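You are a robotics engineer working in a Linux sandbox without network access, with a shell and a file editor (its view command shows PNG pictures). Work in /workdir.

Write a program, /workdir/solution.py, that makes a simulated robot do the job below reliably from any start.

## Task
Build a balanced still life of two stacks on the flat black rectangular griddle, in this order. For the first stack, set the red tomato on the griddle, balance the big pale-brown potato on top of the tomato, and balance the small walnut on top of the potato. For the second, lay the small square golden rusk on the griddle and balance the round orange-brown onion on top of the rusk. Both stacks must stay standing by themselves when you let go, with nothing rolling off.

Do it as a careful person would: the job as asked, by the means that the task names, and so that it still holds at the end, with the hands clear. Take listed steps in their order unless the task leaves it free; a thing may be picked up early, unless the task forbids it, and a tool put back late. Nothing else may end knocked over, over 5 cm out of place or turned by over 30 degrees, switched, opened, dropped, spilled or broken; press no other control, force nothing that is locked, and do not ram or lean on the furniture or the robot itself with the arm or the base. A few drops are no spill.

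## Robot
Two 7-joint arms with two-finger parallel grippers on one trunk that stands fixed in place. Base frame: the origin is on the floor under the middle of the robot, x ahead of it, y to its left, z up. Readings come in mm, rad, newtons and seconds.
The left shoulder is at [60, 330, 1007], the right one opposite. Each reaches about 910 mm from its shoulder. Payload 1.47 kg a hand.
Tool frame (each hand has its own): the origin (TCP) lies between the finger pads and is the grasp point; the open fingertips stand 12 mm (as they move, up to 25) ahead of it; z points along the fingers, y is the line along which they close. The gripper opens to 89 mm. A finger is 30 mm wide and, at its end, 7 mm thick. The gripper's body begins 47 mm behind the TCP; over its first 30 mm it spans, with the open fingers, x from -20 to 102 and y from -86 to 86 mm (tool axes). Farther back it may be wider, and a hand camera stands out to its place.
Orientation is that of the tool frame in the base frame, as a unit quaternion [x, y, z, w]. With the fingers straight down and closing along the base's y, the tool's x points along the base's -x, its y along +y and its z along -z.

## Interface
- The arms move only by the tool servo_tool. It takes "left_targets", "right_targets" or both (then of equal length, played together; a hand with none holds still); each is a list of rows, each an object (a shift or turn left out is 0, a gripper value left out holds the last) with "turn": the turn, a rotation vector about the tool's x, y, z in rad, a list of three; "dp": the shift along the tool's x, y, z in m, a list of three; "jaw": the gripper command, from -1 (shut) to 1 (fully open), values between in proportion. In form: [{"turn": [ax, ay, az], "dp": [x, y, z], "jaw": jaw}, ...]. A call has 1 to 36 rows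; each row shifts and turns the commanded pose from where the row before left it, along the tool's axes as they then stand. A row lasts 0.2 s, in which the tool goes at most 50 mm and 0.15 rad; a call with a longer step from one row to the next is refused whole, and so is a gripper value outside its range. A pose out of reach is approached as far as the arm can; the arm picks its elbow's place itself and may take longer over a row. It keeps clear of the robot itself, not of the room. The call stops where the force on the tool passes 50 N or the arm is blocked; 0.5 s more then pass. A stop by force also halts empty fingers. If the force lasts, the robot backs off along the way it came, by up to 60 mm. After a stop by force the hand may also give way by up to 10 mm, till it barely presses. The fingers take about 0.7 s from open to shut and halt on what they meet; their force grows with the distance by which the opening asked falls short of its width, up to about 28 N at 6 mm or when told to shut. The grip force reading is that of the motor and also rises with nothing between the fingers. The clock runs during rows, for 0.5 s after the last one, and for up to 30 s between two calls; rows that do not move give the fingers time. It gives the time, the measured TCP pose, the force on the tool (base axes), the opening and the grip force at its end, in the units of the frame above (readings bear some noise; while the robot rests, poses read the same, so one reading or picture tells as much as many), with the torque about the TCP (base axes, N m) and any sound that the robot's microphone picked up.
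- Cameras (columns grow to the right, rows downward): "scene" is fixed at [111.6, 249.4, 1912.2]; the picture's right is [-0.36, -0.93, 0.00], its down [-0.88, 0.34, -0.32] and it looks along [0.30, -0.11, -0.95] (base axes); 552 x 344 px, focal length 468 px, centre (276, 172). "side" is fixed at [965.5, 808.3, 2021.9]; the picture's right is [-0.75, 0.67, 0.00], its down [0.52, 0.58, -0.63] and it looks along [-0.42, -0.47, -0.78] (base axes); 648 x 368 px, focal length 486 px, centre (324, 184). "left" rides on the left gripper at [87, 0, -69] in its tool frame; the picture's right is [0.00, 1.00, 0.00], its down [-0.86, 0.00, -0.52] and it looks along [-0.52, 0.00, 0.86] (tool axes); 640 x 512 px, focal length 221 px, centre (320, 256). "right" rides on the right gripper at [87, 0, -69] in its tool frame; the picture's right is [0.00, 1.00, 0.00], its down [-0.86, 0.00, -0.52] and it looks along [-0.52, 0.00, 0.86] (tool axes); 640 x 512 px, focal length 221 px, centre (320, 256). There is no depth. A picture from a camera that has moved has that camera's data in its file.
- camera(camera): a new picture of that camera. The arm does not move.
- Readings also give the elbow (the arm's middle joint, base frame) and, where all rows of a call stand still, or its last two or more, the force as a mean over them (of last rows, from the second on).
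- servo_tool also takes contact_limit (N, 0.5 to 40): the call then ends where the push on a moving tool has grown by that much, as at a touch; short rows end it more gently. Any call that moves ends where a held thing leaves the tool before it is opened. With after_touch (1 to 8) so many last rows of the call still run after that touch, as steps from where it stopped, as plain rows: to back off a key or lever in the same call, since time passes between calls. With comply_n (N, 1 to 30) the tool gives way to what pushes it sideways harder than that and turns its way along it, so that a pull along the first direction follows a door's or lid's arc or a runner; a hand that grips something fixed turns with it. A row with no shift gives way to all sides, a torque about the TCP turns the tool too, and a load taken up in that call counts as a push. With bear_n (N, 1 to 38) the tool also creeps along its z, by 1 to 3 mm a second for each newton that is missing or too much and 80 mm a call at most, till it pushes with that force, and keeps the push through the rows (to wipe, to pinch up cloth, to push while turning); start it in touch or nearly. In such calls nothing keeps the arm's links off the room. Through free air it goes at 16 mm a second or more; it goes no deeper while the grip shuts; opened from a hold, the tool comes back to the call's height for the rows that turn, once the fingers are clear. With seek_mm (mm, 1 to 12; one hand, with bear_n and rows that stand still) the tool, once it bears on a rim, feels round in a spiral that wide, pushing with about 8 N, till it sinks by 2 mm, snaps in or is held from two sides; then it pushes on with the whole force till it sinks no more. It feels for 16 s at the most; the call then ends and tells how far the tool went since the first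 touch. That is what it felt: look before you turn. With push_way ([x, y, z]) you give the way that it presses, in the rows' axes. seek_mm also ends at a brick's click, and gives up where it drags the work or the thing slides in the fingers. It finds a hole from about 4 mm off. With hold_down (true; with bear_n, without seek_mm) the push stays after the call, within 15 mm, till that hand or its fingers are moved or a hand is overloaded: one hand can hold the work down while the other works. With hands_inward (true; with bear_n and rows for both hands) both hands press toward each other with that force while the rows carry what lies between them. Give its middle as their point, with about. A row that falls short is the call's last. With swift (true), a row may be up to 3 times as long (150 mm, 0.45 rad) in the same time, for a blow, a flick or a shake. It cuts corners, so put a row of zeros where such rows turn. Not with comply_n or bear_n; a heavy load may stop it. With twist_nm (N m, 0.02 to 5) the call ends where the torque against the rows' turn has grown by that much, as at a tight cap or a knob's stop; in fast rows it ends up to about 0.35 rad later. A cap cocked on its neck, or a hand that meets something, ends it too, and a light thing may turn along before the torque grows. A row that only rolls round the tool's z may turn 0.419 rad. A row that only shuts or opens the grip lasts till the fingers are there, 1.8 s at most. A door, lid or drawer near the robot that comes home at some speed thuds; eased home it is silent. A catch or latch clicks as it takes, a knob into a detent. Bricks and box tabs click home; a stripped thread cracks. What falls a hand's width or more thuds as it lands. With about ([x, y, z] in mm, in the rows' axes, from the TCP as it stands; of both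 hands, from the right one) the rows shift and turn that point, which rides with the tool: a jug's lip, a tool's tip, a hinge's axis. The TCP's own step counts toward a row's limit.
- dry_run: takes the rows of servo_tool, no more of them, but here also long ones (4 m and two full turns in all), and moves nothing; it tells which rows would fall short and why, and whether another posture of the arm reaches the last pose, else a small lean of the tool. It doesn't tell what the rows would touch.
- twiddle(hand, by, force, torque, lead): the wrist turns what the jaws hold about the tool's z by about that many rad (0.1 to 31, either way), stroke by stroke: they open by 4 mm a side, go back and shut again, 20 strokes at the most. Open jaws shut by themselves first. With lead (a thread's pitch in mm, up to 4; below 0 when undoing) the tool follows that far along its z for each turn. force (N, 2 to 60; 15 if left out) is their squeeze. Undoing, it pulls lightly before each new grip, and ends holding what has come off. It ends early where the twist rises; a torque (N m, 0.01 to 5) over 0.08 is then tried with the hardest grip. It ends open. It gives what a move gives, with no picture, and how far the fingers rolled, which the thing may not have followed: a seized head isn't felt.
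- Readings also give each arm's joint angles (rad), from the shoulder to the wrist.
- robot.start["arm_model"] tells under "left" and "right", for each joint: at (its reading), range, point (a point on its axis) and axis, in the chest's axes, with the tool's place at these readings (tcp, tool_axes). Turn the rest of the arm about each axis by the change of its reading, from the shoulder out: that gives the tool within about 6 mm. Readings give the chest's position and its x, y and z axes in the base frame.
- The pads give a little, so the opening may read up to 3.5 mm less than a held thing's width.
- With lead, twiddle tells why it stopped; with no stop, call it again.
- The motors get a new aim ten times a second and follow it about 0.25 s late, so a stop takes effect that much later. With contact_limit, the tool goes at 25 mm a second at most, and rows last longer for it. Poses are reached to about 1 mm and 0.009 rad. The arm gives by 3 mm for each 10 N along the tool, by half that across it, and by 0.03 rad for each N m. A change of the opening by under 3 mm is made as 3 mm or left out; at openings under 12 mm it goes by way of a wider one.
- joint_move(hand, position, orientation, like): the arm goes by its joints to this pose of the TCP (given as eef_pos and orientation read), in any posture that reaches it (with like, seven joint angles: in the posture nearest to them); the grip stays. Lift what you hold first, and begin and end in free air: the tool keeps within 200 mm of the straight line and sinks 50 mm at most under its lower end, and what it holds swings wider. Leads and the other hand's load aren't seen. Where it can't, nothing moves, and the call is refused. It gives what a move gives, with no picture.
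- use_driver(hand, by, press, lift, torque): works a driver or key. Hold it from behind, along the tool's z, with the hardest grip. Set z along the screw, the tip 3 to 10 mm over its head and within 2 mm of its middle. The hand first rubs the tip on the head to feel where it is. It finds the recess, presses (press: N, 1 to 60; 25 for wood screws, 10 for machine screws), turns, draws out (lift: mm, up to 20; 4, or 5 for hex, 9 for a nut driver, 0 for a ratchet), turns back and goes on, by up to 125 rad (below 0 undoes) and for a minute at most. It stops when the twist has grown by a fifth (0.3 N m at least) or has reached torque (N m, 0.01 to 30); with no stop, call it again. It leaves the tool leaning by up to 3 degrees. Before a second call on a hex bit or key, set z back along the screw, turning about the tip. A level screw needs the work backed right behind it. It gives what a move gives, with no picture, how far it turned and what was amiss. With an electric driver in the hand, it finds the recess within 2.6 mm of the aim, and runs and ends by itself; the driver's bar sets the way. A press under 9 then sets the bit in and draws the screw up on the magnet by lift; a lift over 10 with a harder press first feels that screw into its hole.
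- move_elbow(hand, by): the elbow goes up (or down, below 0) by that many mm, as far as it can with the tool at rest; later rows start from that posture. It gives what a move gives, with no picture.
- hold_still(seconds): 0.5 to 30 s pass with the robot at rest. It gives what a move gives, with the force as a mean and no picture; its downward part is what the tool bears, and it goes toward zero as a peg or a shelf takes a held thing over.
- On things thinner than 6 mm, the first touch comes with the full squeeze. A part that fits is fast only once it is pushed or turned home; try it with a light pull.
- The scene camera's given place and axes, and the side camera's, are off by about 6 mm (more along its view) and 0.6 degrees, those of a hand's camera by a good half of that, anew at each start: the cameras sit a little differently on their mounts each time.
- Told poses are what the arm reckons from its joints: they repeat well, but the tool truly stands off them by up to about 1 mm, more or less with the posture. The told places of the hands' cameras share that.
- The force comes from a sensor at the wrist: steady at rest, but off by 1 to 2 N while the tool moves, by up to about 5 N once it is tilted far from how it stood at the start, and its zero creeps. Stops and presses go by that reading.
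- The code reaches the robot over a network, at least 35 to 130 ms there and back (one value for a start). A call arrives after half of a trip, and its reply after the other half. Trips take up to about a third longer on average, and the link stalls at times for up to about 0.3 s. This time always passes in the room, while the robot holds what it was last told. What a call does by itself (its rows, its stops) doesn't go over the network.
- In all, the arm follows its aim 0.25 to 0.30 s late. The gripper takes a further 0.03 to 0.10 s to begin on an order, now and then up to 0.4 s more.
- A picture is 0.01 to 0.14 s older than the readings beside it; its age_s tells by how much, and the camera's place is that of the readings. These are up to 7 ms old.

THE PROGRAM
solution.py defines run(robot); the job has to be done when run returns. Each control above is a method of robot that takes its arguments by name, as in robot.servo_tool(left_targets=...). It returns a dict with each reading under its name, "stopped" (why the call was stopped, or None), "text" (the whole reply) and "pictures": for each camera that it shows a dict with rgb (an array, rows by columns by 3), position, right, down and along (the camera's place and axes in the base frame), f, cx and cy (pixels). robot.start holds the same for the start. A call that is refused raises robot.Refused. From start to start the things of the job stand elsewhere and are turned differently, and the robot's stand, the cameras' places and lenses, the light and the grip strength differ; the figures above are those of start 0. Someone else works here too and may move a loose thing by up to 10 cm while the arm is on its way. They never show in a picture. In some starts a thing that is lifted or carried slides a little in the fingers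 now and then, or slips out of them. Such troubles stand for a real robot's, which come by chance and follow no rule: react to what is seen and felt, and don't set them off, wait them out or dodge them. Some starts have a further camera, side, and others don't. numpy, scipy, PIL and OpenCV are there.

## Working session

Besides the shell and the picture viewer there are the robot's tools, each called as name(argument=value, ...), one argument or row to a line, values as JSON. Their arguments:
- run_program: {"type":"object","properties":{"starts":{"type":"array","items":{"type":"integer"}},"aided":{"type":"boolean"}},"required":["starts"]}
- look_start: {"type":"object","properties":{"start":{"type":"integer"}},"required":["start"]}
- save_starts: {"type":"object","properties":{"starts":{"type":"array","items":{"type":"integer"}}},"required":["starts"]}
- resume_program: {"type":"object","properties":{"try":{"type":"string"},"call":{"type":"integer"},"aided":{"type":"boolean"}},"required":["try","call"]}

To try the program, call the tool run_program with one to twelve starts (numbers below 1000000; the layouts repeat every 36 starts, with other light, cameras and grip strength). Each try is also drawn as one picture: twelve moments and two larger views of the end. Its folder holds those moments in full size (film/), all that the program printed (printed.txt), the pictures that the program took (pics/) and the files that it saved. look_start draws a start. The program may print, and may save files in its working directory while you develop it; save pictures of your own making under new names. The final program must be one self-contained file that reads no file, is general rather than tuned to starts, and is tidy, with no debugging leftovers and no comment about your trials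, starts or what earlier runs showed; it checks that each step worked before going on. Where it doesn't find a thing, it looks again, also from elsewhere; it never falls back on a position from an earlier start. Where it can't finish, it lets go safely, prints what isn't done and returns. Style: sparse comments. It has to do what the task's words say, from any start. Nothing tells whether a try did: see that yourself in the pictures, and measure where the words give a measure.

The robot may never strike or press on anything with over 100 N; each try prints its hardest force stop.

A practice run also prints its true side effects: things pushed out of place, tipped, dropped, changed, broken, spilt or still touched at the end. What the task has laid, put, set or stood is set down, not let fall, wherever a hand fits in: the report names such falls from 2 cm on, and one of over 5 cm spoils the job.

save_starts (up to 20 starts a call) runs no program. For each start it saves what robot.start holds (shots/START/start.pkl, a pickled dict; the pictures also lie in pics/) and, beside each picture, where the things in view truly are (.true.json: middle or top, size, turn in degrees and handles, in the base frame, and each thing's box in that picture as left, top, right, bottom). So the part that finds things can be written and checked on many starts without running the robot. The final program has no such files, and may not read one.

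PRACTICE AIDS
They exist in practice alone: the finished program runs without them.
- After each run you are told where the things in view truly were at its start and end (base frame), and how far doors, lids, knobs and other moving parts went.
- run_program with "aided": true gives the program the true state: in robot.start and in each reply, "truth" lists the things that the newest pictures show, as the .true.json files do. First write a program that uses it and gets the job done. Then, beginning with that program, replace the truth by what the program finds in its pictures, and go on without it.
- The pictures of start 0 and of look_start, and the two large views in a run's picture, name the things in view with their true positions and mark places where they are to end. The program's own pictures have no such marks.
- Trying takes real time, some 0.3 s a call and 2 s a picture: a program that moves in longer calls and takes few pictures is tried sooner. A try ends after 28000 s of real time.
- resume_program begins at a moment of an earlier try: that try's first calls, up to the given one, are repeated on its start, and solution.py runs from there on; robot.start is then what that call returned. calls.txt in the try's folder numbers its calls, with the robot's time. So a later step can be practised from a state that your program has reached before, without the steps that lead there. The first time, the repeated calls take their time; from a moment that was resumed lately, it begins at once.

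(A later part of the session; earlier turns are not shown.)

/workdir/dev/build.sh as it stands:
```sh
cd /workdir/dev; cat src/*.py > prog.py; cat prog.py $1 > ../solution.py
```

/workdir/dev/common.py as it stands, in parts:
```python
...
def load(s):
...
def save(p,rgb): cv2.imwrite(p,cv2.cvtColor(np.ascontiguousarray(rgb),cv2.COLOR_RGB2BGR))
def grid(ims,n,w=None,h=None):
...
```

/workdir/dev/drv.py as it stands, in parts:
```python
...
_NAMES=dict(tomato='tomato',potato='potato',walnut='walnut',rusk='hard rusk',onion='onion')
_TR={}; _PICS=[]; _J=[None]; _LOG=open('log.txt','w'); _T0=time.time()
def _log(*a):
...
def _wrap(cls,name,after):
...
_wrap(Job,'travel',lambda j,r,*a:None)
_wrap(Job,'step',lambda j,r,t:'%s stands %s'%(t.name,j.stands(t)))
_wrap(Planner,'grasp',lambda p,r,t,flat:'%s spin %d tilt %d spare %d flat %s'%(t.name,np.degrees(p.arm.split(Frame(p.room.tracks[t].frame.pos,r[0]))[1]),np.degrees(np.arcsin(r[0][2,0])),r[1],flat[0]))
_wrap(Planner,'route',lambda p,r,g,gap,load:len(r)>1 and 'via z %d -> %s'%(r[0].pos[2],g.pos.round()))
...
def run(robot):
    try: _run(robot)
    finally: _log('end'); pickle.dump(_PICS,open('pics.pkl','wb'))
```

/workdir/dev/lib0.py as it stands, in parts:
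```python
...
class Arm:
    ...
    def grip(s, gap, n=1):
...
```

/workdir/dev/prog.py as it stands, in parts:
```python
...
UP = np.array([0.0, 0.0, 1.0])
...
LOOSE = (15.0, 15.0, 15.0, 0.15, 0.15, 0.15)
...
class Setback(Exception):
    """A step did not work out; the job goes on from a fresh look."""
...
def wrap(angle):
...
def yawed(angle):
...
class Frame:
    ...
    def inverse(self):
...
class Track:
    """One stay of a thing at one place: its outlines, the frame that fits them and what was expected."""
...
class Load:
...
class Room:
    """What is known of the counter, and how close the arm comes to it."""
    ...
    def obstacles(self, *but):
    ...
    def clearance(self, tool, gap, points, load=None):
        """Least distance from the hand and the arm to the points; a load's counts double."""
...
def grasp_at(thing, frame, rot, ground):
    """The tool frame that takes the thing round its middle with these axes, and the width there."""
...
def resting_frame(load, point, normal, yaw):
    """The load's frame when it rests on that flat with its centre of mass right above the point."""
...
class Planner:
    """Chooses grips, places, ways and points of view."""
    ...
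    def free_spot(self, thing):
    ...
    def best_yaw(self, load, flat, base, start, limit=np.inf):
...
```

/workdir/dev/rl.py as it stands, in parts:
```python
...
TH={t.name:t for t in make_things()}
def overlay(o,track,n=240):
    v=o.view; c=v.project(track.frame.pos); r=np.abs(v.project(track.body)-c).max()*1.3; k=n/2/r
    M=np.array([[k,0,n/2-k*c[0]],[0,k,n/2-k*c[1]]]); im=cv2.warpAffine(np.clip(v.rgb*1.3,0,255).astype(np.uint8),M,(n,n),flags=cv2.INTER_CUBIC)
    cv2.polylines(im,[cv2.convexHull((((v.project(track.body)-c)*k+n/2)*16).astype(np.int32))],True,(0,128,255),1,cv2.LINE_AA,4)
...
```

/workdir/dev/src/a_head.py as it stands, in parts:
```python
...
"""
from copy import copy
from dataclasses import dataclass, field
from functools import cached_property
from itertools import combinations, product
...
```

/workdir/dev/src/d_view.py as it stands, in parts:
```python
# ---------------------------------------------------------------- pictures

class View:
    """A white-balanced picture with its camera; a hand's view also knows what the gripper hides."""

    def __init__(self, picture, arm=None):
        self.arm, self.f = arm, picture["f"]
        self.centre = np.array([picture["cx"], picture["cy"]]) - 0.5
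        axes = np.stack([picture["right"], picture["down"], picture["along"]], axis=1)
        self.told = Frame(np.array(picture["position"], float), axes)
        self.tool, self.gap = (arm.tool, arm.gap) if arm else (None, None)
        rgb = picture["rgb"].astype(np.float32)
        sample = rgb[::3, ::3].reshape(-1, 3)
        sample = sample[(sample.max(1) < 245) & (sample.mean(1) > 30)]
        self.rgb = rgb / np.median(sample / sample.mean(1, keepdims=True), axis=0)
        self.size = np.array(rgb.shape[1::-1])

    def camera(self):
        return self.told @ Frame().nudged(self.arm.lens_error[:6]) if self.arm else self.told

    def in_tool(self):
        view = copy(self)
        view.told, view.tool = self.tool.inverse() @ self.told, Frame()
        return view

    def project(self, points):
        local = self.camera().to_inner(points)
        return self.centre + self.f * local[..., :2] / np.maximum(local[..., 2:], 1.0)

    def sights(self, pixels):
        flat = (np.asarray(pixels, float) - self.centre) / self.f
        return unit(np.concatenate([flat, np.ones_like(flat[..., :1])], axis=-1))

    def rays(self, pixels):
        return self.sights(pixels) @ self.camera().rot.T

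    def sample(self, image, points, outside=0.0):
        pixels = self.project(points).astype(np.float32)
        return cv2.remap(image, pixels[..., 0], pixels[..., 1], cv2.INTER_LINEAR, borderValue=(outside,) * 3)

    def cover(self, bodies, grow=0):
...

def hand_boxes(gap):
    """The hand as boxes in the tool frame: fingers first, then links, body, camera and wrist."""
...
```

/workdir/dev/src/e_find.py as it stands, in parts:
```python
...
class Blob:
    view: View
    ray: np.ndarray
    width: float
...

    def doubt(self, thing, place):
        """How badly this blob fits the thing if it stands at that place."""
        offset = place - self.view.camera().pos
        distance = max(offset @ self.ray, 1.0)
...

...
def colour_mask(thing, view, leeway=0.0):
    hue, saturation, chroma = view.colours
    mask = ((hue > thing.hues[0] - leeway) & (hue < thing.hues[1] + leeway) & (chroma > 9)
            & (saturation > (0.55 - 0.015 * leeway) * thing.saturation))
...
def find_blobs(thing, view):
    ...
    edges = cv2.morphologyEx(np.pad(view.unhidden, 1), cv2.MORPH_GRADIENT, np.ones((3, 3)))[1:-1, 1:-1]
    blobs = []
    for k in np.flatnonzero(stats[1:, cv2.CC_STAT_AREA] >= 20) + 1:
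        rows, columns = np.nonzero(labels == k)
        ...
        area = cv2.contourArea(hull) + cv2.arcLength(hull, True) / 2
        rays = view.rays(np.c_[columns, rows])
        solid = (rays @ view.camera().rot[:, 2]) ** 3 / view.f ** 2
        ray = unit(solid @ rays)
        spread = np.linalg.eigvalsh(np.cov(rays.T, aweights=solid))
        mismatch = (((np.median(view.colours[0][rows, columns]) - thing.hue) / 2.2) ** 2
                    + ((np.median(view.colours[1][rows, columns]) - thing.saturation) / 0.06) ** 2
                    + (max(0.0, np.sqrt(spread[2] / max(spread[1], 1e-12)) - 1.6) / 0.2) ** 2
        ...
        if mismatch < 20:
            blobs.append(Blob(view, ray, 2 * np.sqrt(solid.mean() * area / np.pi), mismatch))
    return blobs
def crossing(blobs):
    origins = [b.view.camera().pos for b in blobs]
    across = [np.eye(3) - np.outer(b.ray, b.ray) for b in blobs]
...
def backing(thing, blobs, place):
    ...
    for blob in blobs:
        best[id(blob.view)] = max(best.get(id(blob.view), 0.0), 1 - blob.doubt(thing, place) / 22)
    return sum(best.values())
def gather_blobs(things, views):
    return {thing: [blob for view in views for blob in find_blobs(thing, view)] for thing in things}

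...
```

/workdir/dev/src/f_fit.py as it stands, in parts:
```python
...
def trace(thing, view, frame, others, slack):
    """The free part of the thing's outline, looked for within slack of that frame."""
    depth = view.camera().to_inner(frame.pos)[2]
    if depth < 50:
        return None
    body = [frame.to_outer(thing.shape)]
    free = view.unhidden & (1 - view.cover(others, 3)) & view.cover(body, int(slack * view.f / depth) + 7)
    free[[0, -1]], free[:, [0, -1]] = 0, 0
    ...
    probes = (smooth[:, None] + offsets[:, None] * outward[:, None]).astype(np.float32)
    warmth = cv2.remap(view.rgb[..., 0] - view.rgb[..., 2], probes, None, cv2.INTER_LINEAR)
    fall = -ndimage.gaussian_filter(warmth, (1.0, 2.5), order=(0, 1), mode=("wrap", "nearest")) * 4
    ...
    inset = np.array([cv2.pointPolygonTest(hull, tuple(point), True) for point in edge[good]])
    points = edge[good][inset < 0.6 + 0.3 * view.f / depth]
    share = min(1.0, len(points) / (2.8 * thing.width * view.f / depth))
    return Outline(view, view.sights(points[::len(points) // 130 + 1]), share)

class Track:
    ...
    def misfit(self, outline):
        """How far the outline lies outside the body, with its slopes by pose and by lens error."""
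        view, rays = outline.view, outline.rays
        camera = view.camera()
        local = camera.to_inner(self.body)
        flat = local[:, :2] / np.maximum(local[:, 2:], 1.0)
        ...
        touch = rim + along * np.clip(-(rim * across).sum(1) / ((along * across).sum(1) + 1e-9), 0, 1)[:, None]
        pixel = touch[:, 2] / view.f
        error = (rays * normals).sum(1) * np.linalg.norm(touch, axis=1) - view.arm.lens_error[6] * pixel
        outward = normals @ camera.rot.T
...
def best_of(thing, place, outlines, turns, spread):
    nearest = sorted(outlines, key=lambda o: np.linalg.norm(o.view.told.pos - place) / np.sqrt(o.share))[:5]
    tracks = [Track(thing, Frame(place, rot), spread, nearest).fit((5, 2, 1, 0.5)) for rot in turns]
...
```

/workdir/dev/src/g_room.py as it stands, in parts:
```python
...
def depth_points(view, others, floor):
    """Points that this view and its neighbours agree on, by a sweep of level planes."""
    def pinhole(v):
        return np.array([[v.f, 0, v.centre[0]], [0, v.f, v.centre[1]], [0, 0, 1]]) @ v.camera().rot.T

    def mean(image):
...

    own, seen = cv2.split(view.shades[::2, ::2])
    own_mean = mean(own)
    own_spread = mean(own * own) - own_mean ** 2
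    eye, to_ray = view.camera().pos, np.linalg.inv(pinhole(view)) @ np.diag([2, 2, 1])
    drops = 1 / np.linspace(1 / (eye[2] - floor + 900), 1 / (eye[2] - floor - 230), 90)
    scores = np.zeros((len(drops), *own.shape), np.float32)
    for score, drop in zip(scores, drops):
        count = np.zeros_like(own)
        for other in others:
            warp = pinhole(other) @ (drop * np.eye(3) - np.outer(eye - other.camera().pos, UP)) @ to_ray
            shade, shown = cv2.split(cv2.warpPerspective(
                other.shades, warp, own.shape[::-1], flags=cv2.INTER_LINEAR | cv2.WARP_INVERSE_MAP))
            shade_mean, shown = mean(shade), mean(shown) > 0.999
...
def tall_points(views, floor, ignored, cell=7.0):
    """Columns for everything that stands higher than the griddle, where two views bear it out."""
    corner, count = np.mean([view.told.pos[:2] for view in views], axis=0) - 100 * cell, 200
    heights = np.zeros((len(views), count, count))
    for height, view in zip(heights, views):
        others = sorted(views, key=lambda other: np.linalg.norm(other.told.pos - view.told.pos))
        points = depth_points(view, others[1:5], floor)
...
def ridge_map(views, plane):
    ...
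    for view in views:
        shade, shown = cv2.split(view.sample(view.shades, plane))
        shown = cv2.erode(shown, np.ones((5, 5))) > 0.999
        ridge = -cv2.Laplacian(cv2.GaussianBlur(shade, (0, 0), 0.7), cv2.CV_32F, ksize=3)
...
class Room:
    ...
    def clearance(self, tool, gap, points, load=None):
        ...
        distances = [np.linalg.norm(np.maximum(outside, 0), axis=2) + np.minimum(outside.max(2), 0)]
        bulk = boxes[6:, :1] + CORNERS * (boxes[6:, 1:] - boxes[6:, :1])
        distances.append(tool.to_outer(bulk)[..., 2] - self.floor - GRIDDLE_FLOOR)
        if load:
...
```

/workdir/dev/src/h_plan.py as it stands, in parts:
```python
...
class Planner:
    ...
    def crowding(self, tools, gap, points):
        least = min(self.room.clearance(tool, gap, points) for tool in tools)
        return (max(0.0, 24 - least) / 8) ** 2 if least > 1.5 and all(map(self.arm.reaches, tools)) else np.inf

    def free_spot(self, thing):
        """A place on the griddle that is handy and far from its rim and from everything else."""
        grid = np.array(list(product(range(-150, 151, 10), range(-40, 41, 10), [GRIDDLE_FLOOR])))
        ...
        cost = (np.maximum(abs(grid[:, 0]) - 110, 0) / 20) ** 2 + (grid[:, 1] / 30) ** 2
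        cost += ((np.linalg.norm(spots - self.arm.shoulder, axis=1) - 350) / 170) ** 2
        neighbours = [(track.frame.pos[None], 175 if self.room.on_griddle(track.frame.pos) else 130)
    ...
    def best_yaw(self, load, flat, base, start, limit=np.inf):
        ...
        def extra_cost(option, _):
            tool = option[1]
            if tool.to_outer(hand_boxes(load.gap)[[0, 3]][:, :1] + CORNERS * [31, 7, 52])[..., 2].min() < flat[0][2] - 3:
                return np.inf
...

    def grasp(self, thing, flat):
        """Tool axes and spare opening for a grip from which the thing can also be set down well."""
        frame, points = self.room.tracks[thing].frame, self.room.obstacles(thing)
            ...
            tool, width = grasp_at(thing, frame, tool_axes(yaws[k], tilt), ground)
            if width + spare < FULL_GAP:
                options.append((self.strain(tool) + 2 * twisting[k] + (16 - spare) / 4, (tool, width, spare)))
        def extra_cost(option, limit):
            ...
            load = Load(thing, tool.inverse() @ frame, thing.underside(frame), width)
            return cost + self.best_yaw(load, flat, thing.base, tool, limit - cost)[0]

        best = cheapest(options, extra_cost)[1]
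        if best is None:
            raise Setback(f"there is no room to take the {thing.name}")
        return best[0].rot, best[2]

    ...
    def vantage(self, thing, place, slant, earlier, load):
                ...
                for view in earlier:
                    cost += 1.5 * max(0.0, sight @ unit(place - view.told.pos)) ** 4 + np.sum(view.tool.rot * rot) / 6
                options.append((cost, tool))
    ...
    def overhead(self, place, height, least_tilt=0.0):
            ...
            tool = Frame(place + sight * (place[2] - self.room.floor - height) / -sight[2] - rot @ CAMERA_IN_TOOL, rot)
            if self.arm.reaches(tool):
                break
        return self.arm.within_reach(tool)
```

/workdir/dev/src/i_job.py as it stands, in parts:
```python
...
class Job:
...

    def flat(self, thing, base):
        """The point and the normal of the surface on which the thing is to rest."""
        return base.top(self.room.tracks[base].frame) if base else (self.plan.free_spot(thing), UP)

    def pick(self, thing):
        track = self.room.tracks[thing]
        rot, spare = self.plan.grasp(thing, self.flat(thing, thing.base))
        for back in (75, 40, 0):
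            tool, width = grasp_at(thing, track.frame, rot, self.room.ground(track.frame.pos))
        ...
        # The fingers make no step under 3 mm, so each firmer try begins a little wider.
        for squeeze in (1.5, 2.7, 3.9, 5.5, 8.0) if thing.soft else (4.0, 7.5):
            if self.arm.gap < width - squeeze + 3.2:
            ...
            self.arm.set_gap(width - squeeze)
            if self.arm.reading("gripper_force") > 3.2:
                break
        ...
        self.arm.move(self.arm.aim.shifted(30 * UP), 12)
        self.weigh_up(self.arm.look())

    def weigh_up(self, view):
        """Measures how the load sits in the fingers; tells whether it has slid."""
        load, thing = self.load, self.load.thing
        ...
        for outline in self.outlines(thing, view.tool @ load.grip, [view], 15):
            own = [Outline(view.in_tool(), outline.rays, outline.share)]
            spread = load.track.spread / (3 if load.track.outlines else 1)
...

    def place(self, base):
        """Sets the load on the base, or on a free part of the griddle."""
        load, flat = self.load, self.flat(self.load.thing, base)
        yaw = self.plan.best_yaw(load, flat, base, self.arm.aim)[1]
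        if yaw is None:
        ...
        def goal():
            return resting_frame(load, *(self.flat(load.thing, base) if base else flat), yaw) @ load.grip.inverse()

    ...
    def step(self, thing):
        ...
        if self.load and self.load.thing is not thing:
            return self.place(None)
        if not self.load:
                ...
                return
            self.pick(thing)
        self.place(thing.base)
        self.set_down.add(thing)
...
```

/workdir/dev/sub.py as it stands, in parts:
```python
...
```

View /workdir/dev/v.png

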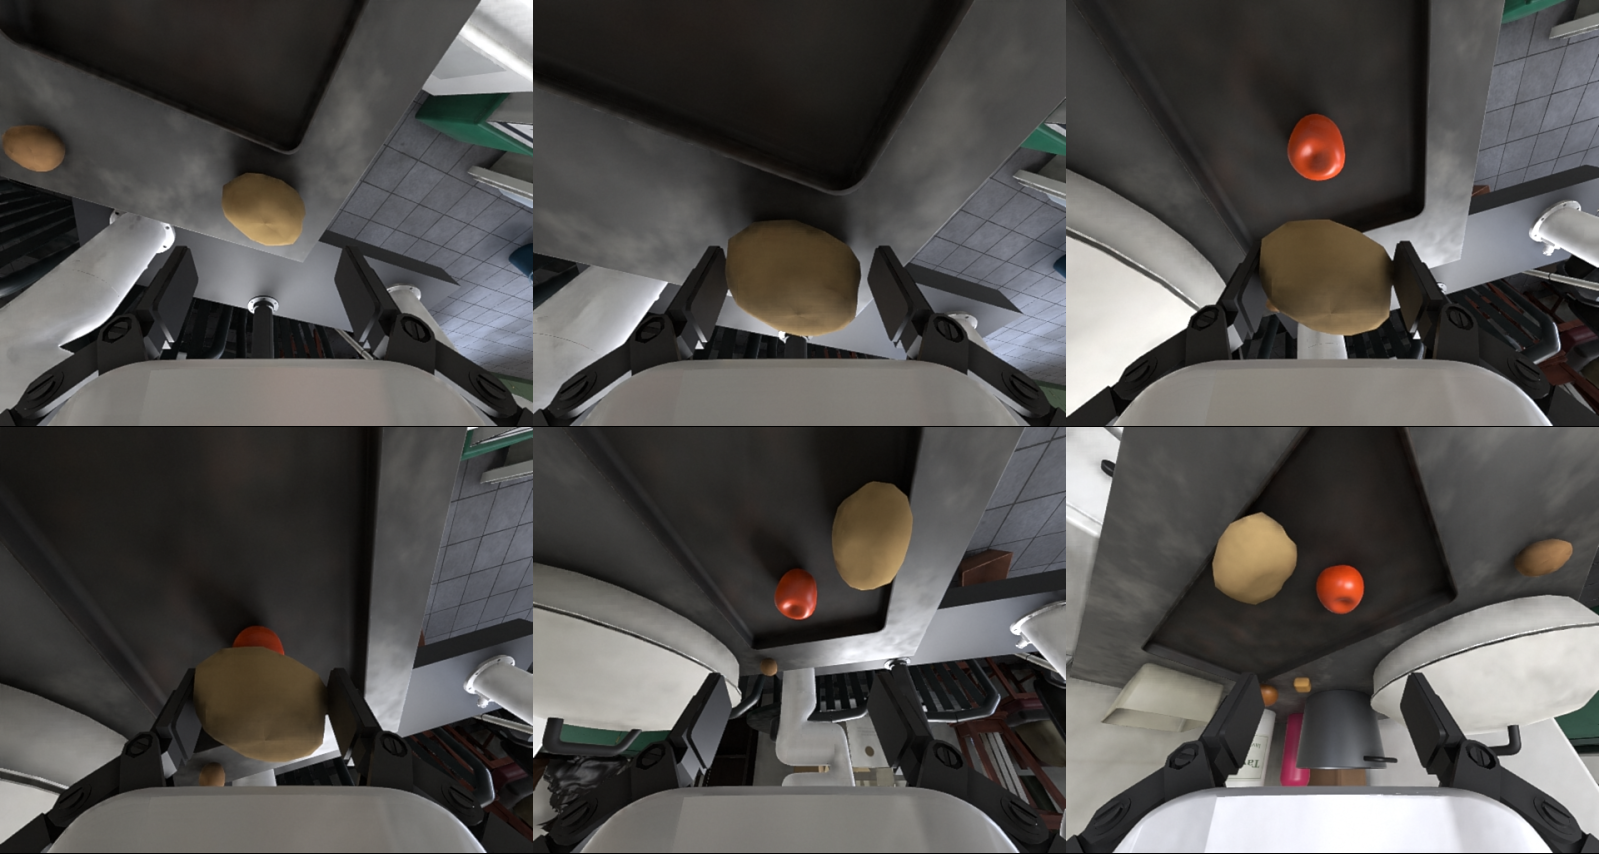

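```bash
cd /workdir/dev; cat > t_plan.py <<'E'
from rl import *
import sys,time
class RB: pass
def world(d,s,side=None):
    R=pickle.load(open(f'/workdir/runs/{d}/room.pkl','rb')); st,tr,_=load(s); rb=RB(); rb.start=st
    T=make_things(); P=np.array([tr[NAMES[t.name]]['centre'] for t in T])
    arm=min((Arm(rb,k) for k in('left','right')),key=lambda a:np.linalg.norm(P-a.shoulder,axis=1).max())
    room=Room(arm,890.); room.tall=R['tall']; room.griddle=Frame(*R['griddle'])
    for t in T: q=tr[NAMES[t.name]]; room.tracks[t]=Track(t,Frame(np.array(q['centre']),yawed(np.radians(q['yaw']))),LOOSE)
    return T,room,Planner(room)
def dry(d,s):
    T,room,plan=world(d,s); arm=room.arm; out=[]
    for t in T:
        t0=time.time(); flat=t.base.top(room.tracks[t.base].frame) if t.base else (plan.free_spot(t),UP); F=room.tracks[t].frame
        try: rot,spare=plan.grasp(t,flat)
        except Setback as e: out.append(str(e)); break
        tool,w=grasp_at(t,F,rot,890.); cl=room.clearance(tool,w+spare,room.obstacles(t)); del room.tracks[t]
        L=Load(t,tool.inverse()@F,t.underside(F),w); c,yaw=plan.best_yaw(L,flat,t.base,tool); G=resting_frame(L,*flat,yaw); t2=G@L.grip.inverse()
        room.tracks[t]=Track(t,G,LOOSE)
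        out.append('%s w%d%s sp%d>%d t%d cl%d c%.1f'%(t.name[0],w,'!'*(spare<16),np.degrees(arm.split(tool)[1]),np.degrees(arm.split(t2)[1]),np.degrees(np.arcsin(rot[2,0])),cl,c)+(' rel%d'%np.degrees(wrap(G.yaw-room.tracks[t.base].frame.yaw)) if t.name=='potato' else ''))
    print(s,' | '.join(out))
if __name__=='__main__':
    for s in (0,1,2,3,4,5,8,9,15,21,25,29): dry(f'{sys.argv[1]}_start{s}',s)
E
python t_plan.py 015; cd ../runs; for d in 015*; do echo $d; grep -B1 -A2 "release done" $d/log.txt | grep "potato\|at \[.*96[0-9]\.\]" | cut -c11-110;  done 2>/dev/null | head -40
```

```text
0 t w42 sp-72>17 t0 cl20 c0.3 | p w58 sp-52>-109 t0 cl13 c1.3 rel-14 | w w36 sp-81>-19 t-17 cl19 c0.6 | r w35 sp17>18 t25 cl20 c0.8 | o w63 sp15>23 t14 cl24 c0.4
1 t w42 sp-54>8 t0 cl34 c0.2 | p w58 sp-52>46 t0 cl27 c0.8 rel-30 | w w34 sp-103>-18 t-17 cl19 c0.7 | r w35 sp32>13 t25 cl6 c0.8 | o w62 sp1>-41 t42 cl10 c1.4
2 t w47 sp-5>61 t0 cl10 c0.4 | p w58 sp75>49 t0 cl34 c0.6 rel-30 | w w32 sp79>34 t51 cl19 c1.6 | r w45 sp13>18 t14 cl10 c0.4 | o w63 sp18>4 t34 cl21 c1.0
3 t w42 sp-70>12 t0 cl36 c0.3 | p w58 sp46>50 t0 cl40 c0.6 rel-30 | w w36 sp-76>-24 t-17 cl30 c0.6 | r w35 sp-137>-14 t0 cl23 c0.3 | o w62 sp15>72 t51 cl20 c1.8
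4 t w47 sp-68>56 t0 cl21 c0.6 | p w58 sp36>-120 t0 cl40 c1.7 rel-15 | w w34 sp-117>-16 t0 cl13 c0.3 | r w45 sp27>26 t14 cl8 c0.5 | o w65 sp36>22 t34 cl22 c1.0
5 t w42 sp-31>11 t0 cl31 c0.2 | p w58 sp-48>49 t0 cl27 c0.9 rel-30 | w w36 sp-79>-25 t-17 cl18 c0.6 | r w51 sp-80>-20 t0 cl17 c0.1 | o w62 sp-15>5 t25 cl16 c0.7
8 t w47 sp14>54 t0 cl21 c0.3 | p w58 sp-9>42 t0 cl26 c0.7 rel-30 | w w32 sp92>43 t51 cl25 c1.6 | there is no room to take the rusk
9 t w42 sp-53>11 t0 cl34 c0.2 | p w58 sp45>-115 t0 cl40 c1.7 rel-15 | w w36 sp-79>-26 t-17 cl23 c0.6 | r w35 sp16>14 t25 cl9 c0.8 | o w63 sp33>71 t51 cl16 c1.7
15 t w42 sp-78>11 t0 cl23 c0.2 | p w59 sp44>-105 t0 cl20 c1.6 rel-14 | w w31 sp-34>-28 t51 cl21 c1.5 | r w35 sp18>8 t34 cl19 c0.9 | o w62 sp-27>4 t51 cl15 c1.4
21 t w47 sp-60>55 t0 cl28 c0.6 | p w58 sp125>42 t0 cl20 c0.6 rel-30 | w w32 sp92>60 t51 cl22 c1.7 | r w35 sp-135>-19 t-17 cl25 c0.7 | o w63 sp29>10 t34 cl24 c1.0
25 t w47 sp10>63 t0 cl15 c0.4 | p w58 sp46>-114 t0 cl40 c1.7 rel-15 | w w36 sp-77>-25 t-17 cl29 c0.6 | r w35 sp0>15 t14 cl13 c0.4 | o w62 sp-114>-48 t-17 cl31 c0.7
29 t w42 sp19>9 t0 cl27 c0.1 | p w59 sp17>-106 t-34 cl4 c2.0 rel-14 | w w34 sp-33>-13 t25 cl19 c0.7 | r w35 sp-5>-9 t25 cl8 c0.7 | o w65 sp-33>-3 t51 cl12 c1.4
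015_start0
015_start1
015_start15
015_start2
weigh_up #48 slid False at [487. 289. 961.] err [ 0.2  0.4 -0.4] dyaw 3 tilt 7/7 e1.21 sh 0.44 0.45 
study #51 True potato at [484. 288. 961.] err [-0.5 -0.6  0.7] dyaw 0 tilt 10/9 n3 e1.45
step potato stands True
015_start21
weigh_up #44 slid False at [442. 233. 961.] err [-0.5  0.3 -0. ] dyaw -1 tilt 7/9 e0.82 sh 0.56 0.38
study #46 False potato at [442. 233. 961.] err [-35.5  67.3  43. ] dyaw 43 tilt 7/146 n0 einf
015_start25
015_start29
weigh_up #44 slid False at [ 510. -108.  960.] err [-1.2  0.2 -1. ] dyaw 0 tilt 9/9 e1.21 sh 0.48 0.
study #47 True potato at [ 511. -108.  960.] err [-0.8 -0.9 -0.5] dyaw 0 tilt 9/9 n3 e1.18
step potato stands True
015_start3
015_start4
weigh_up #46 slid False at [489. 206. 961.] err [-0.7 -1.2 -0.3] dyaw 0 tilt 8/7 e0.59 sh 0.50 0.29 
study #49 True potato at [492. 207. 960.] err [-0.2 -0.1  0.1] dyaw 0 tilt 9/9 n3 e1.20
step potato stands True
015_start5
weigh_up #44 slid False at [436. 188. 962.] err [0.9 0.6 1.3] dyaw 0 tilt 7/7 e1.00 sh 0.46 0.26 gri
study #47 True potato at [433. 187. 961.] err [0.1 0.3 1.5] dyaw 0 tilt 8/9 n3 e1.08
015_start8
015_start9
```

```bash
cd /workdir/runs; for d in 010_*; do echo == $d; cut -c1-200 $d/printed.txt | grep -v "touch\|grip" | tail -22; done; sed -n '/^def run/,$p' 010_start36/solution.py
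```

```text
== 010_start108
/workdir/runs/010_start108
yaw -260.82380635020155 dir [ 0.  -1.5]
xy [-5.  -2.5] potato ([264, 102, 914], 80, 0) tomato ([261, 201, 911], -36, 7) com rel [ 60.59 -79.49]
== 010_start144
/workdir/runs/010_start144
yaw -260.64303228445584 dir [1.5 0. ]
xy [-5.  -2.5] potato ([471, 157, 961], -81, 9) tomato ([473, 155, 915], -36, 7) com rel [-2.02 -0.13]
  after 10s ([471, 157, 961], -81, 9)
xy [-3.5 -2.5] potato ([471, 156, 961], -82, 9) tomato ([473, 155, 915], -36, 7) com rel [-1.43 -0.94]
xy [-2.  -2.5] potato ([471, 154, 961], -82, 8) tomato ([473, 155, 915], -36, 7) com rel [-0.25 -2.55]
xy [-0.5 -2.5] potato ([473, 153, 961], -82, 8) tomato ([473, 155, 915], -36, 7) com rel [ 1.95 -2.19]
xy [ 1.  -2.5] potato ([475, 151, 961], -82, 7) tomato ([473, 155, 915], -36, 7) com rel [ 4.75 -2.63]
xy [ 2.5 -2.5] potato ([476, 150, 962], -82, 7) tomato ([473, 155, 915], -36, 7) com rel [ 6.14 -2.85]
xy [ 4.  -2.5] potato ([476, 149, 962], -82, 7) tomato ([473, 155, 915], -36, 7) com rel [ 6.73 -3.66]
xy [ 5.5 -2.5] potato ([464, 83, 921], -13, 84) tomato ([472, 156, 915], -36, 7) com rel [ 35.82 -64.11]
== 010_start36
/workdir/runs/010_start36
yaw -260.64303228445584 dir [-1.5  0. ]
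xy [-5.  -2.5] potato ([469, 157, 960], -81, 9) tomato ([472, 154, 915], -36, 7) com rel [-4.22 -0.49]
  after 10s ([469, 157, 960], -81, 9)
xy [-6.5 -2.5] potato ([467, 158, 960], -81, 9) tomato ([472, 154, 915], -36, 7) com rel [-6.43 -0.86]
xy [-8.  -2.5] potato ([465, 159, 960], -81, 9) tomato ([472, 154, 915], -36, 7) com rel [-8.63 -1.23]
xy [-9.5 -2.5] potato ([464, 159, 960], -81, 9) tomato ([472, 154, 915], -36, 7) com rel [-9.44 -1.81]
xy [-11.   -2.5] potato ([459, 163, 959], -82, 12) tomato ([471, 154, 915], -36, 10) com rel [-15.84  -1.52]
xy [-12.5  -2.5] potato ([457, 165, 958], -85, 14) tomato ([471, 154, 915], -36, 11) com rel [-18.63  -1.08]
xy [-14.   -2.5] potato ([447, 195, 929], -84, 49) tomato ([475, 150, 915], -38, 7) com rel [-44.36  17.32]
== 010_start72
/workdir/runs/010_start72
yaw -260.64303228445584 dir [0.  1.5]
xy [-5.  -2.5] potato ([467, 158, 960], -82, 9) tomato ([472, 155, 915], -36, 7) com rel [-5.03 -1.08]
  after 10s ([467, 158, 960], -82, 9)
xy [-5. -1.] potato ([467, 160, 960], -82, 9) tomato ([472, 155, 915], -36, 7) com rel [-6.21  0.54]
xy [-5.   0.5] potato ([467, 161, 960], -83, 9) tomato ([472, 155, 915], -36, 7) com rel [-6.79  1.35]
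xy [-5.  2.] potato ([468, 163, 960], -83, 9) tomato ([472, 155, 915], -36, 7) com rel [-7.16  3.55]
xy [-5.   3.5] potato ([469, 163, 960], -83, 9) tomato ([472, 155, 915], -36, 7) com rel [-6.35  4.14]
xy [-5.  5.] potato ([470, 165, 959], -83, 9) tomato ([472, 155, 915], -36, 7) com rel [-6.72  6.34]
xy [-5.   6.5] potato ([464, 201, 927], -132, 43) tomato ([469, 148, 915], -28, 7) com rel [-32.73  31.94]
def run(robot):
    print(os.getcwd())
    m=re.search(r'start(\d+)',os.getcwd()); k=int(m.group(1))//36%4 if m else int(robot.start['pictures']['scene']['rgb'].sum())%4
    D=np.array([[1,0],[-1,0],[0,1],[0,-1]][k])*1.5
    with contextlib.redirect_stdout(io.StringIO()):
        a = Arm(robot, 'left'); b=Arm(robot,'right')
        b.move([250,-400,1200],down(0))
        G=np.array([470,155.])
        a.move([300,250,1150],down(-90))
        off=pick(robot,a,'tomato',lambda t:-90,10,46)
        put(robot,a,G,915-off[2]); a.move([*G,1060])
        off=pick(robot,a,'potato',lambda t:(t['yaw']%180)-180,10,59)
        T=truth(robot,[],'left'); Rp=a.cR.T@Rz(T['potato']['yaw']); op=a.cR.T@off
        a.move([*G,1040]); T=truth(robot,[],'scene')
    t=T['tomato']; ct=np.array(t['centre']); Rt=Rz(t['yaw'])
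    n=Rt@np.array([-.21,-.02,.978]); Rg=align(n)@Rz(t['yaw']-44)
    com=np.array([.4,-1.3,-2.7]); R=Rg@Rp.T
    y=np.degrees(np.arctan2(-R[1,0],-R[0,0])); y=y-360 if y>5 else y; print('yaw',y,'dir',D)
    turn(a,[*G,1030],yawof(a),y,quiet=True)
    def target(xy):
        C=ct+Rt@np.array([*xy,0]); C[2]=ct[2]+(19.9+21.6-n[:2]@(C-ct)[:2])/n[2]
        return C-Rg@com-R@op
    xy=np.array([-5,-2.5]); p=target(xy)
    a.move(p+[0,0,30],R,quiet=True)
    for i in range(9):
        a.move(p+[0,0,3],R,quiet=True); touch(a)
        g=a.gap; a.rows([dict(jaw=jawv(g+2*j)) for j in range(1,6)]+[{}]*15)
        T=truth(robot,[],'scene' if i<0 else 'left'); P=T['potato']; t2=T.get('tomato',t)
        print('xy',xy,'potato',ints(P),'tomato',ints(t2),'com rel',(Rt.T@(P['centre']+Rg@com-ct))[:2])
        if P['centre'][2]<945: break
        if i==0: a.last=robot.hold_still(seconds=10); print('  after 10s',ints(truth(robot,[],'left')['potato']))
        a.rows([dict(jaw=jawv(g+10-3*j)) for j in range(1,6)]+[{}]*2)
        a.move(a.cp+[0,0,4],quiet=True); xy=xy+D; p=target(xy)
```

```bash
cd /workdir/dev; python - <<'E'
from sub import sub
s=open('src/d_view.py').read(); tail=s[s.index('def hand_boxes'):]
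open('src/d_view.py','w').write('''# ---------------------------------------------------------------- pictures

@dataclass(eq=False)
class Camera:
    """Where a picture was taken from; a hand's camera is corrected by that arm's lens error."""

    told: Frame
    f: float
    centre: np.ndarray
    arm: Arm = None

    @property
    def frame(self):
        return self.told @ Frame().nudged(self.arm.lens_error[:6]) if self.arm else self.told

    def project(self, points):
        local = self.frame.to_inner(points)
        return self.centre + self.f * local[..., :2] / np.maximum(local[..., 2:], 1.0)

    def sights(self, pixels):
        flat = (np.asarray(pixels, float) - self.centre) / self.f
        return unit(np.concatenate([flat, np.ones_like(flat[..., :1])], axis=-1))

    def rays(self, pixels):
        return self.sights(pixels) @ self.frame.rot.T


class View:
    """A picture with its camera; a hand's view also knows what the gripper hides."""

    def __init__(self, picture, arm=None):
        axes = np.stack([picture["right"], picture["down"], picture["along"]], axis=1)
        self.camera = Camera(Frame(np.array(picture["position"], float), axes), picture["f"],
                             np.array([picture["cx"], picture["cy"]]) - 0.5, arm)
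        self.eye, self.raw = self.camera.told.pos, picture["rgb"]
        self.tool = arm.tool if arm else None
        sample = self.raw[::3, ::3].reshape(-1, 3).astype(np.float32)
        sample = sample[(sample.max(1) < 245) & (sample.mean(1) > 30)]
        self.cast = np.median(sample / sample.mean(1, keepdims=True), axis=0) if len(sample) else np.float32(1)
        self.unhidden = np.ones(self.raw.shape[:2], np.uint8)
        if arm:
            self.unhidden -= self.cover([self.tool.to_outer(box) for box in box_corners(hand_boxes(arm.gap)[:6])], 3)
            self.unhidden[int(picture["cy"] + 0.62 * picture["f"]):] = 0

    def cover(self, bodies, grow=0):
        """Mask of the pixels that these convex bodies take up."""
        mask = np.zeros_like(self.unhidden)
        for points in bodies:
            depth = self.camera.frame.to_inner(points)[:, 2]
            if (depth > 10).sum() > 2:
                pixels = np.clip(self.camera.project(points[depth > 10]), -3000, 3000)
                cv2.fillConvexPoly(mask, cv2.convexHull(np.round(pixels).astype(np.int32)), 1)
        return cv2.dilate(mask, np.ones((2 * grow + 1,) * 2, np.uint8)) if grow else mask

    def balanced(self):
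        return self.raw / self.cast

    def shades(self):
        """Log brightness, with the unhidden mask as a second channel."""
        return np.dstack([cv2.GaussianBlur(np.log(self.balanced().mean(2) + 12), (0, 0), 0.9), self.unhidden])

    @lru_cache(maxsize=2)
    def colours(self):
        """Hue in degrees, saturation and chroma."""
        smooth = cv2.GaussianBlur(self.balanced(), (0, 0), 0.7)
        hue, saturation, value = cv2.split(cv2.cvtColor(smooth, cv2.COLOR_RGB2HSV))
        return (hue + 180) % 360 - 180, saturation * value / (value + 4), saturation * value


'''+tail.rstrip()+'''


def box_corners(boxes):
    return boxes[:, :1] + CORNERS * (boxes[:, 1:] - boxes[:, :1])


''')
sub('src/a_head.py',('from copy import copy\n',''),('cached_property','lru_cache'),('dataclass, field','dataclass, field, replace'))
sub('src/e_find.py',('    view: View\n','    camera: Camera\n'),('self.view.camera().pos','self.camera.frame.pos'),
('view.colours\n','view.colours()\n'),('view.rays(','view.camera.rays('),('view.camera().rot[:, 2]) ** 3 / view.f ** 2','view.camera.frame.rot[:, 2]) ** 3 / view.camera.f ** 2'),
('view.colours[0][rows, columns]','hue[rows, columns]'),('view.colours[1][rows, columns]','saturation[rows, columns]'),('    blobs = []\n    for k','    hue, saturation, _ = view.colours()\n    blobs = []\n    for k'),
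('Blob(view, ','Blob(view.camera, '),('b.view.camera().pos','b.camera.frame.pos'),('best[id(blob.view)] = max(best.get(id(blob.view), 0.0)','best[blob.camera] = max(best.get(blob.camera, 0.0)'),
('''    return {thing: [blob for view in views for blob in find_blobs(thing, view)] for thing in things}''','''    blobs = {thing: [] for thing in things}
    for view, thing in product(views, things):
        blobs[thing] += find_blobs(thing, view)
    return blobs'''))
sub('src/f_fit.py',('    view: View\n','    camera: Camera\n'),('''    depth = view.camera().to_inner(frame.pos)[2]
    if depth < 50:
        return None
''','''    depth = view.camera.frame.to_inner(frame.pos)[2]
    if depth < 50:
        return None
    scale = view.camera.f / depth
'''),('slack * view.f / depth','slack * scale'),('0.3 * view.f / depth','0.3 * scale'),('thing.width * view.f / depth','thing.width * scale'),
('cv2.remap(view.rgb[..., 0] - view.rgb[..., 2], probes','cv2.remap(view.balanced() @ np.float32([1, 0, -1]), probes'),
('Outline(view, view.sights(','Outline(view.camera, view.camera.sights('),
('''        view, rays = outline.view, outline.rays
        camera = view.camera()
''','''        camera, rays = outline.camera.frame, outline.rays
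'''),('touch[:, 2] / view.f','touch[:, 2] / outline.camera.f'),('view.arm.lens_error[6]','outline.camera.arm.lens_error[6]'),('o.view.told.pos','o.camera.told.pos'))
sub('src/g_room.py',('''    def pinhole(v):
        return np.array([[v.f, 0, v.centre[0]], [0, v.f, v.centre[1]], [0, 0, 1]]) @ v.camera().rot.T
''','''    def pinhole(camera):
        return np.c_[camera.f * np.eye(3, 2), np.r_[camera.centre, 1]] @ camera.frame.rot.T
'''),('view.shades[::2, ::2]','view.shades()[::2, ::2]'),('view.camera().pos, np.linalg.inv(pinhole(view))','view.camera.frame.pos, np.linalg.inv(pinhole(view.camera))'),
('''    for score, drop in zip(scores, drops):
        count = np.zeros_like(own)
        for other in others:
            warp = pinhole(other) @ (drop * np.eye(3) - np.outer(eye - other.camera().pos, UP)) @ to_ray
''','''    neighbours = [(pinhole(other.camera), other.camera.frame.pos, other.shades()) for other in others]
    for score, drop in zip(scores, drops):
        count = np.zeros_like(own)
        for to_pixel, other_eye, shades in neighbours:
            warp = to_pixel @ (drop * np.eye(3) - np.outer(eye - other_eye, UP)) @ to_ray
'''),('other.shades, warp','shades, warp'),('view.rays(','view.camera.rays('),('view.told.pos[:2]','view.eye[:2]'),('other.told.pos - view.told.pos','other.eye - view.eye'),
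('        shade, shown = cv2.split(view.sample(view.shades, plane))\n','        pixels = view.camera.project(plane).astype(np.float32)\n        shade, shown = cv2.split(cv2.remap(view.shades(), pixels, None, cv2.INTER_LINEAR))\n'),
('''        bulk = boxes[6:, :1] + CORNERS * (boxes[6:, 1:] - boxes[6:, :1])
        distances.append(tool.to_outer(bulk)''','''        distances.append(tool.to_outer(box_corners(boxes[6:]))'''))
sub('src/h_plan.py',('view.told.pos','view.eye'),('tool.to_outer(hand_boxes(load.gap)[[0, 3]][:, :1] + CORNERS * [31, 7, 52])','tool.to_outer(box_corners(hand_boxes(load.gap)))'),
('''            if self.arm.reaches(tool):
                break''','''            if np.linalg.norm(self.arm.wrist(tool) - self.arm.shoulder) < WRIST_REACH[1]:
                break'''),
('if width + spare < FULL_GAP:','if width < widths.min() + 11:'))
sub('src/i_job.py',('[Outline(view.in_tool(), outline.rays, outline.share)]','[replace(outline, camera=replace(view.camera, told=view.tool.inverse() @ view.camera.told))]'),
('(1.5, 2.7, 3.9, 5.5, 8.0) if thing.soft','(2.6, 3.8, 5.2, 8.0) if thing.soft'),('"gripper_force") > 3.2','"gripper_force") > 4.5'))
sub('rl.py',('v=o.view; c=v.project','v=o.camera; c=v.project'),('np.clip(v.rgb*1.3','np.clip(view.balanced()*1.3'),('def overlay(o,track,n=240)','def overlay(view,o,track,n=240)'))
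sub('drv.py',("finally: _log('end');","finally: import resource; _log('end MB',resource.getrusage(0).ru_maxrss//1024);"))
E
sh build.sh drv.py; cat > t_draw.py <<'E'
from t_plan import *
def draw(room,tools=(),c=(750,350),half=260,k=1.6):
    n=int(2*half*k); im=np.zeros((n,n,3),np.uint8); px=lambda p:(int((c[1]+half-p[1])*k),int((c[0]+half-p[0])*k))
    P=room.obstacles()
    for p in P[np.argsort(P[:,2])]:
        col=cv2.applyColorMap(np.uint8([[np.clip((p[2]-880)/220*255,0,255)]]),cv2.COLORMAP_JET)[0,0][::-1]; cv2.circle(im,px(p),2,tuple(int(v) for v in col),-1)
    for tool,gap in tools:
        for b in box_corners(hand_boxes(gap)): cv2.polylines(im,[cv2.convexHull(np.array([px(p) for p in tool.to_outer(b)]))],True,(255,255,255),1)
    return im
if __name__=='__main__':
    ims=[]
    for s in (8,1,15):
        T,room,plan=world(f'015_start{s}',s); ims.append(draw(room,c=(room.griddle.pos[0]+60,room.griddle.pos[1]+100),half=450,k=.7))
    save('v.png',grid(ims,3))
    T,room,plan=world('015_start8',8); t=T[3]; F=room.tracks[t].frame; print(F.pos,np.degrees(F.yaw),room.tracks[T[4]].frame.pos,np.degrees(room.arm.bearing(F.pos)))
    for q in range(4):
        for tilt in GRIP_TILTS:
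            tool,w=grasp_at(t,F,tool_axes(F.yaw+q*np.pi/2,tilt),890.); print('%5.1f/%4.0f'%(room.arm.strain(tool),room.clearance(tool,w+10,room.obstacles(t))),end=' ')
        print(np.degrees(room.arm.split(tool)[1]))
E
python t_draw.py
```

```text
[798. 308. 902.] 166.0 [792. 375. 920.] -1.700202290547947
  inf/  -5   inf/  -1   inf/  -1   inf/   1   inf/  -8   inf/ -17   inf/ -18   inf/ -25 168.10800785283877
  inf/ -12   inf/ -11   inf/ -11   inf/  -8   inf/  -5   inf/  -2   inf/ -23   inf/ -55 -104.16100154359489
  inf/ -17   inf/ -20   inf/ -10   1.0/  -1   0.7/  -2   0.9/  -2   1.1/  -2   1.4/  -4 -12.736087772910837
  inf/  -2   inf/  -7   inf/ -11   inf/ -11   inf/ -10   inf/ -12   inf/ -11   inf/  -7 79.58813946629138
```

View /workdir/dev/v.png

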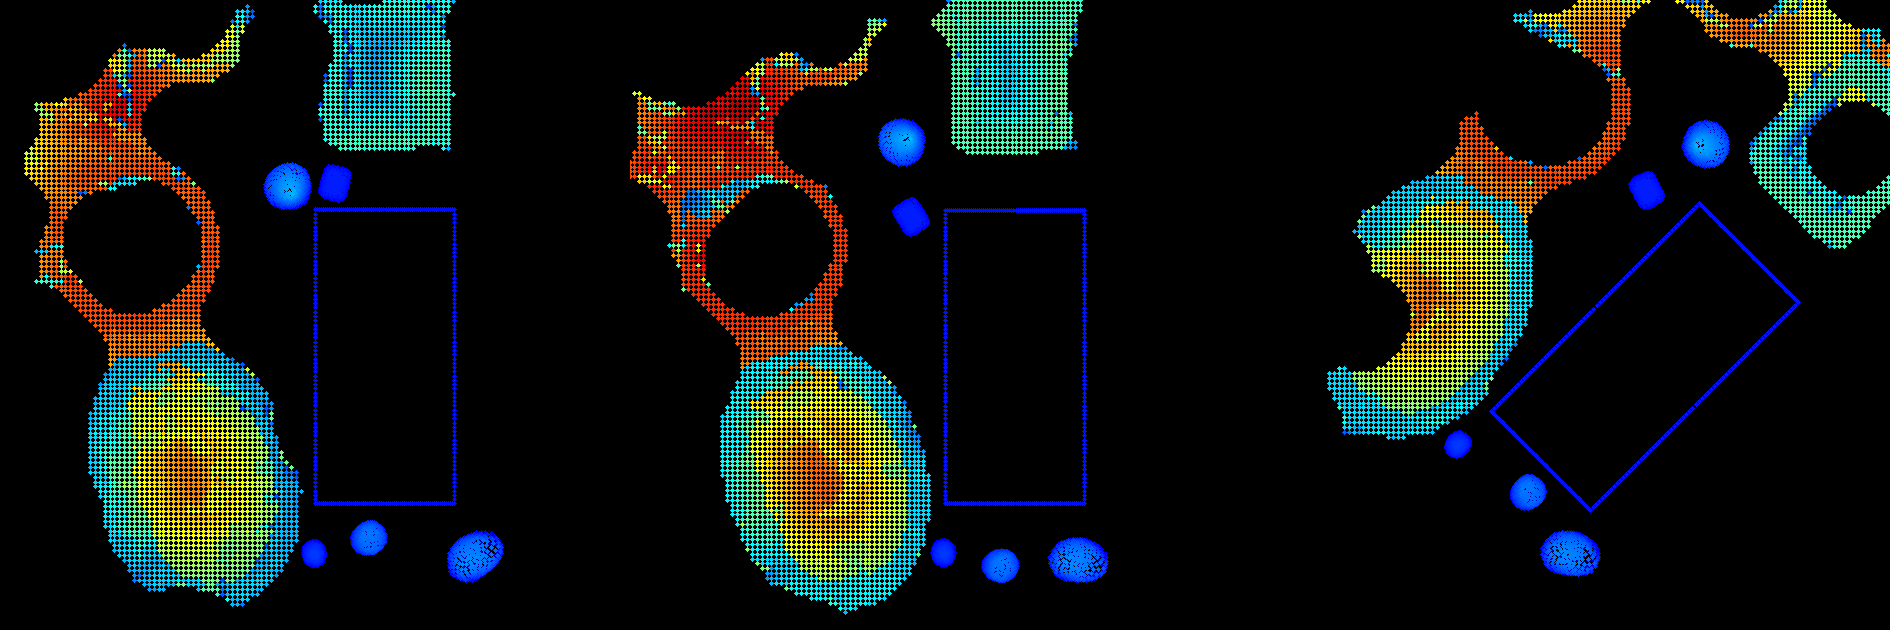

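```bash
cd /workdir/dev; python - <<'E'
from sub import sub
sub('src/h_plan.py',
('''    def free_spot(self, thing):
        """A place on the griddle that is handy and far from its rim and from everything else."""''','''    def free_spot(self, thing, aside=False):
        """A place on the griddle far from its rim and from everything else; handy, or else out of the way."""'''),
('- 350) / 170) ** 2','- (750 if aside else 350)) / (90 if aside else 170)) ** 2'),
('''    def grasp(self, thing, flat):
        """Tool axes and spare opening for a grip from which the thing can also be set down well."""''','''    def grasp(self, thing, flat, base):
        """Tool axes and spare opening for a grip from which the thing can also be set down well, or None."""'''),
('self.best_yaw(load, flat, thing.base, tool','self.best_yaw(load, flat, base, tool'),
('''        if best is None:
            raise Setback(f"there is no room to take the {thing.name}")
        return best[0].rot, best[2]''','''        return best and (best[0].rot, best[2])'''),('least > 1.5','least > 2.5'))
sub('src/i_job.py',
('''    def flat(self, thing, base):
        """The point and the normal of the surface on which the thing is to rest."""
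        return base.top(self.room.tracks[base].frame) if base else (self.plan.free_spot(thing), UP)

    def pick(self, thing):
        track = self.room.tracks[thing]
        rot, spare = self.plan.grasp(thing, self.flat(thing, thing.base))
''','''    def target(self, thing, aside):
        """The point and normal of the flat on which the thing is to rest, and the thing that has that flat."""
        if aside or thing.base is None:
            return (self.plan.free_spot(thing, aside), UP), None
        return thing.base.top(self.room.tracks[thing.base].frame), thing.base

    def make_room(self, thing):
        """Moves the loose thing that is nearest to this one out of the way."""
        place = self.room.tracks[thing].frame.pos
        distances = {other: np.linalg.norm(track.frame.pos - place) for other, track in self.room.tracks.items()
                     if other is not thing and not self.stands(other)}
        neighbour = min(distances, key=distances.get, default=None)
        if neighbour is None or distances[neighbour] > 120:
            raise Setback(f"there is no room to take the {thing.name}")
        self.locate(neighbour)
        if self.pick(neighbour, aside=True):
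            self.place(aside=True)
            self.locate(neighbour)

    def pick(self, thing, aside=False):
        """Takes the thing up and lifts it; False if the fingers fit nowhere."""
        track = self.room.tracks[thing]
        choice = self.plan.grasp(thing, *self.target(thing, aside))
        if choice is None:
            return False
        rot, spare = choice
'''),
('''        self.weigh_up(self.arm.look())

    def weigh_up''','''        self.weigh_up(self.arm.look())
        return True

    def weigh_up'''),
('''    def place(self, base):
        """Sets the load on the base, or on a free part of the griddle."""
        load, flat = self.load, self.flat(self.load.thing, base)
''','''    def place(self, aside=False):
        """Sets the load where it belongs, or aside on the griddle."""
        load = self.load
        flat, base = self.target(load.thing, aside)
'''),('*(self.flat(load.thing, base) if base else flat), yaw)','*self.target(load.thing, aside)[0], yaw)'),
('self.place(None)','self.place(aside=True)'),('''            self.pick(thing)
        self.place(thing.base)''','''            if not self.pick(thing):
                return self.make_room(thing)
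        self.place()'''))
sub('drv.py',("lambda p,r,t,flat:'%s spin","lambda p,r,t,flat,b:r and '%s spin"),
("_wrap(Job,'step',lambda j,r,t:'%s stands %s'%(t.name,j.stands(t)))","""def _rel(t):
    a,b=_TR.get(_NAMES[t.name]),t.base and _TR.get(_NAMES[t.base.name])
    if not (a and b): return ''
    return 'REL %s %s yaw %d tilt %d/%d'%(t.name,yawed(-np.radians(b['yaw']))@(np.array(a['centre'])-b['centre']),np.degrees(wrap(np.radians(a['yaw']-b['yaw']))),a['tilt'],b['tilt'])
_wrap(Job,'step',lambda j,r,t:'%s stands %s %s'%(t.name,j.stands(t),_rel(t)))
_release=Job.release
def _r(j): _log('before',_rel(j.load.thing)); _release(j)
Job.release=_r"""))
sub('t_plan.py',("""        try: rot,spare=plan.grasp(t,flat)
        except Setback as e: out.append(str(e)); break
""","""        c=plan.grasp(t,flat,t.base)
        if not c and t is T[3]: out.append('(onion aside)'); room.tracks[T[4]].frame=Frame(plan.free_spot(T[4],True)+30*UP); flat=(plan.free_spot(t),UP); c=plan.grasp(t,flat,t.base)
        if not c: out.append('NO ROOM '+t.name); break
        rot,spare=c
"""),("(0,1,2,3,4,5,8,9,15,21,25,29)","map(int,sys.argv[2:])"))
E
sh build.sh drv.py; python t_plan.py 015 8
```

```text
8 t w47 sp14>54 t0 cl21 c0.3 | p w58 sp-9>42 t0 cl26 c0.7 rel-30 | w w32 sp92>43 t51 cl25 c1.6 | (onion aside) | r w35 sp-12>-39 t14 cl8 c0.6 | o w63 sp14>11 t0 cl40 c0.0
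```

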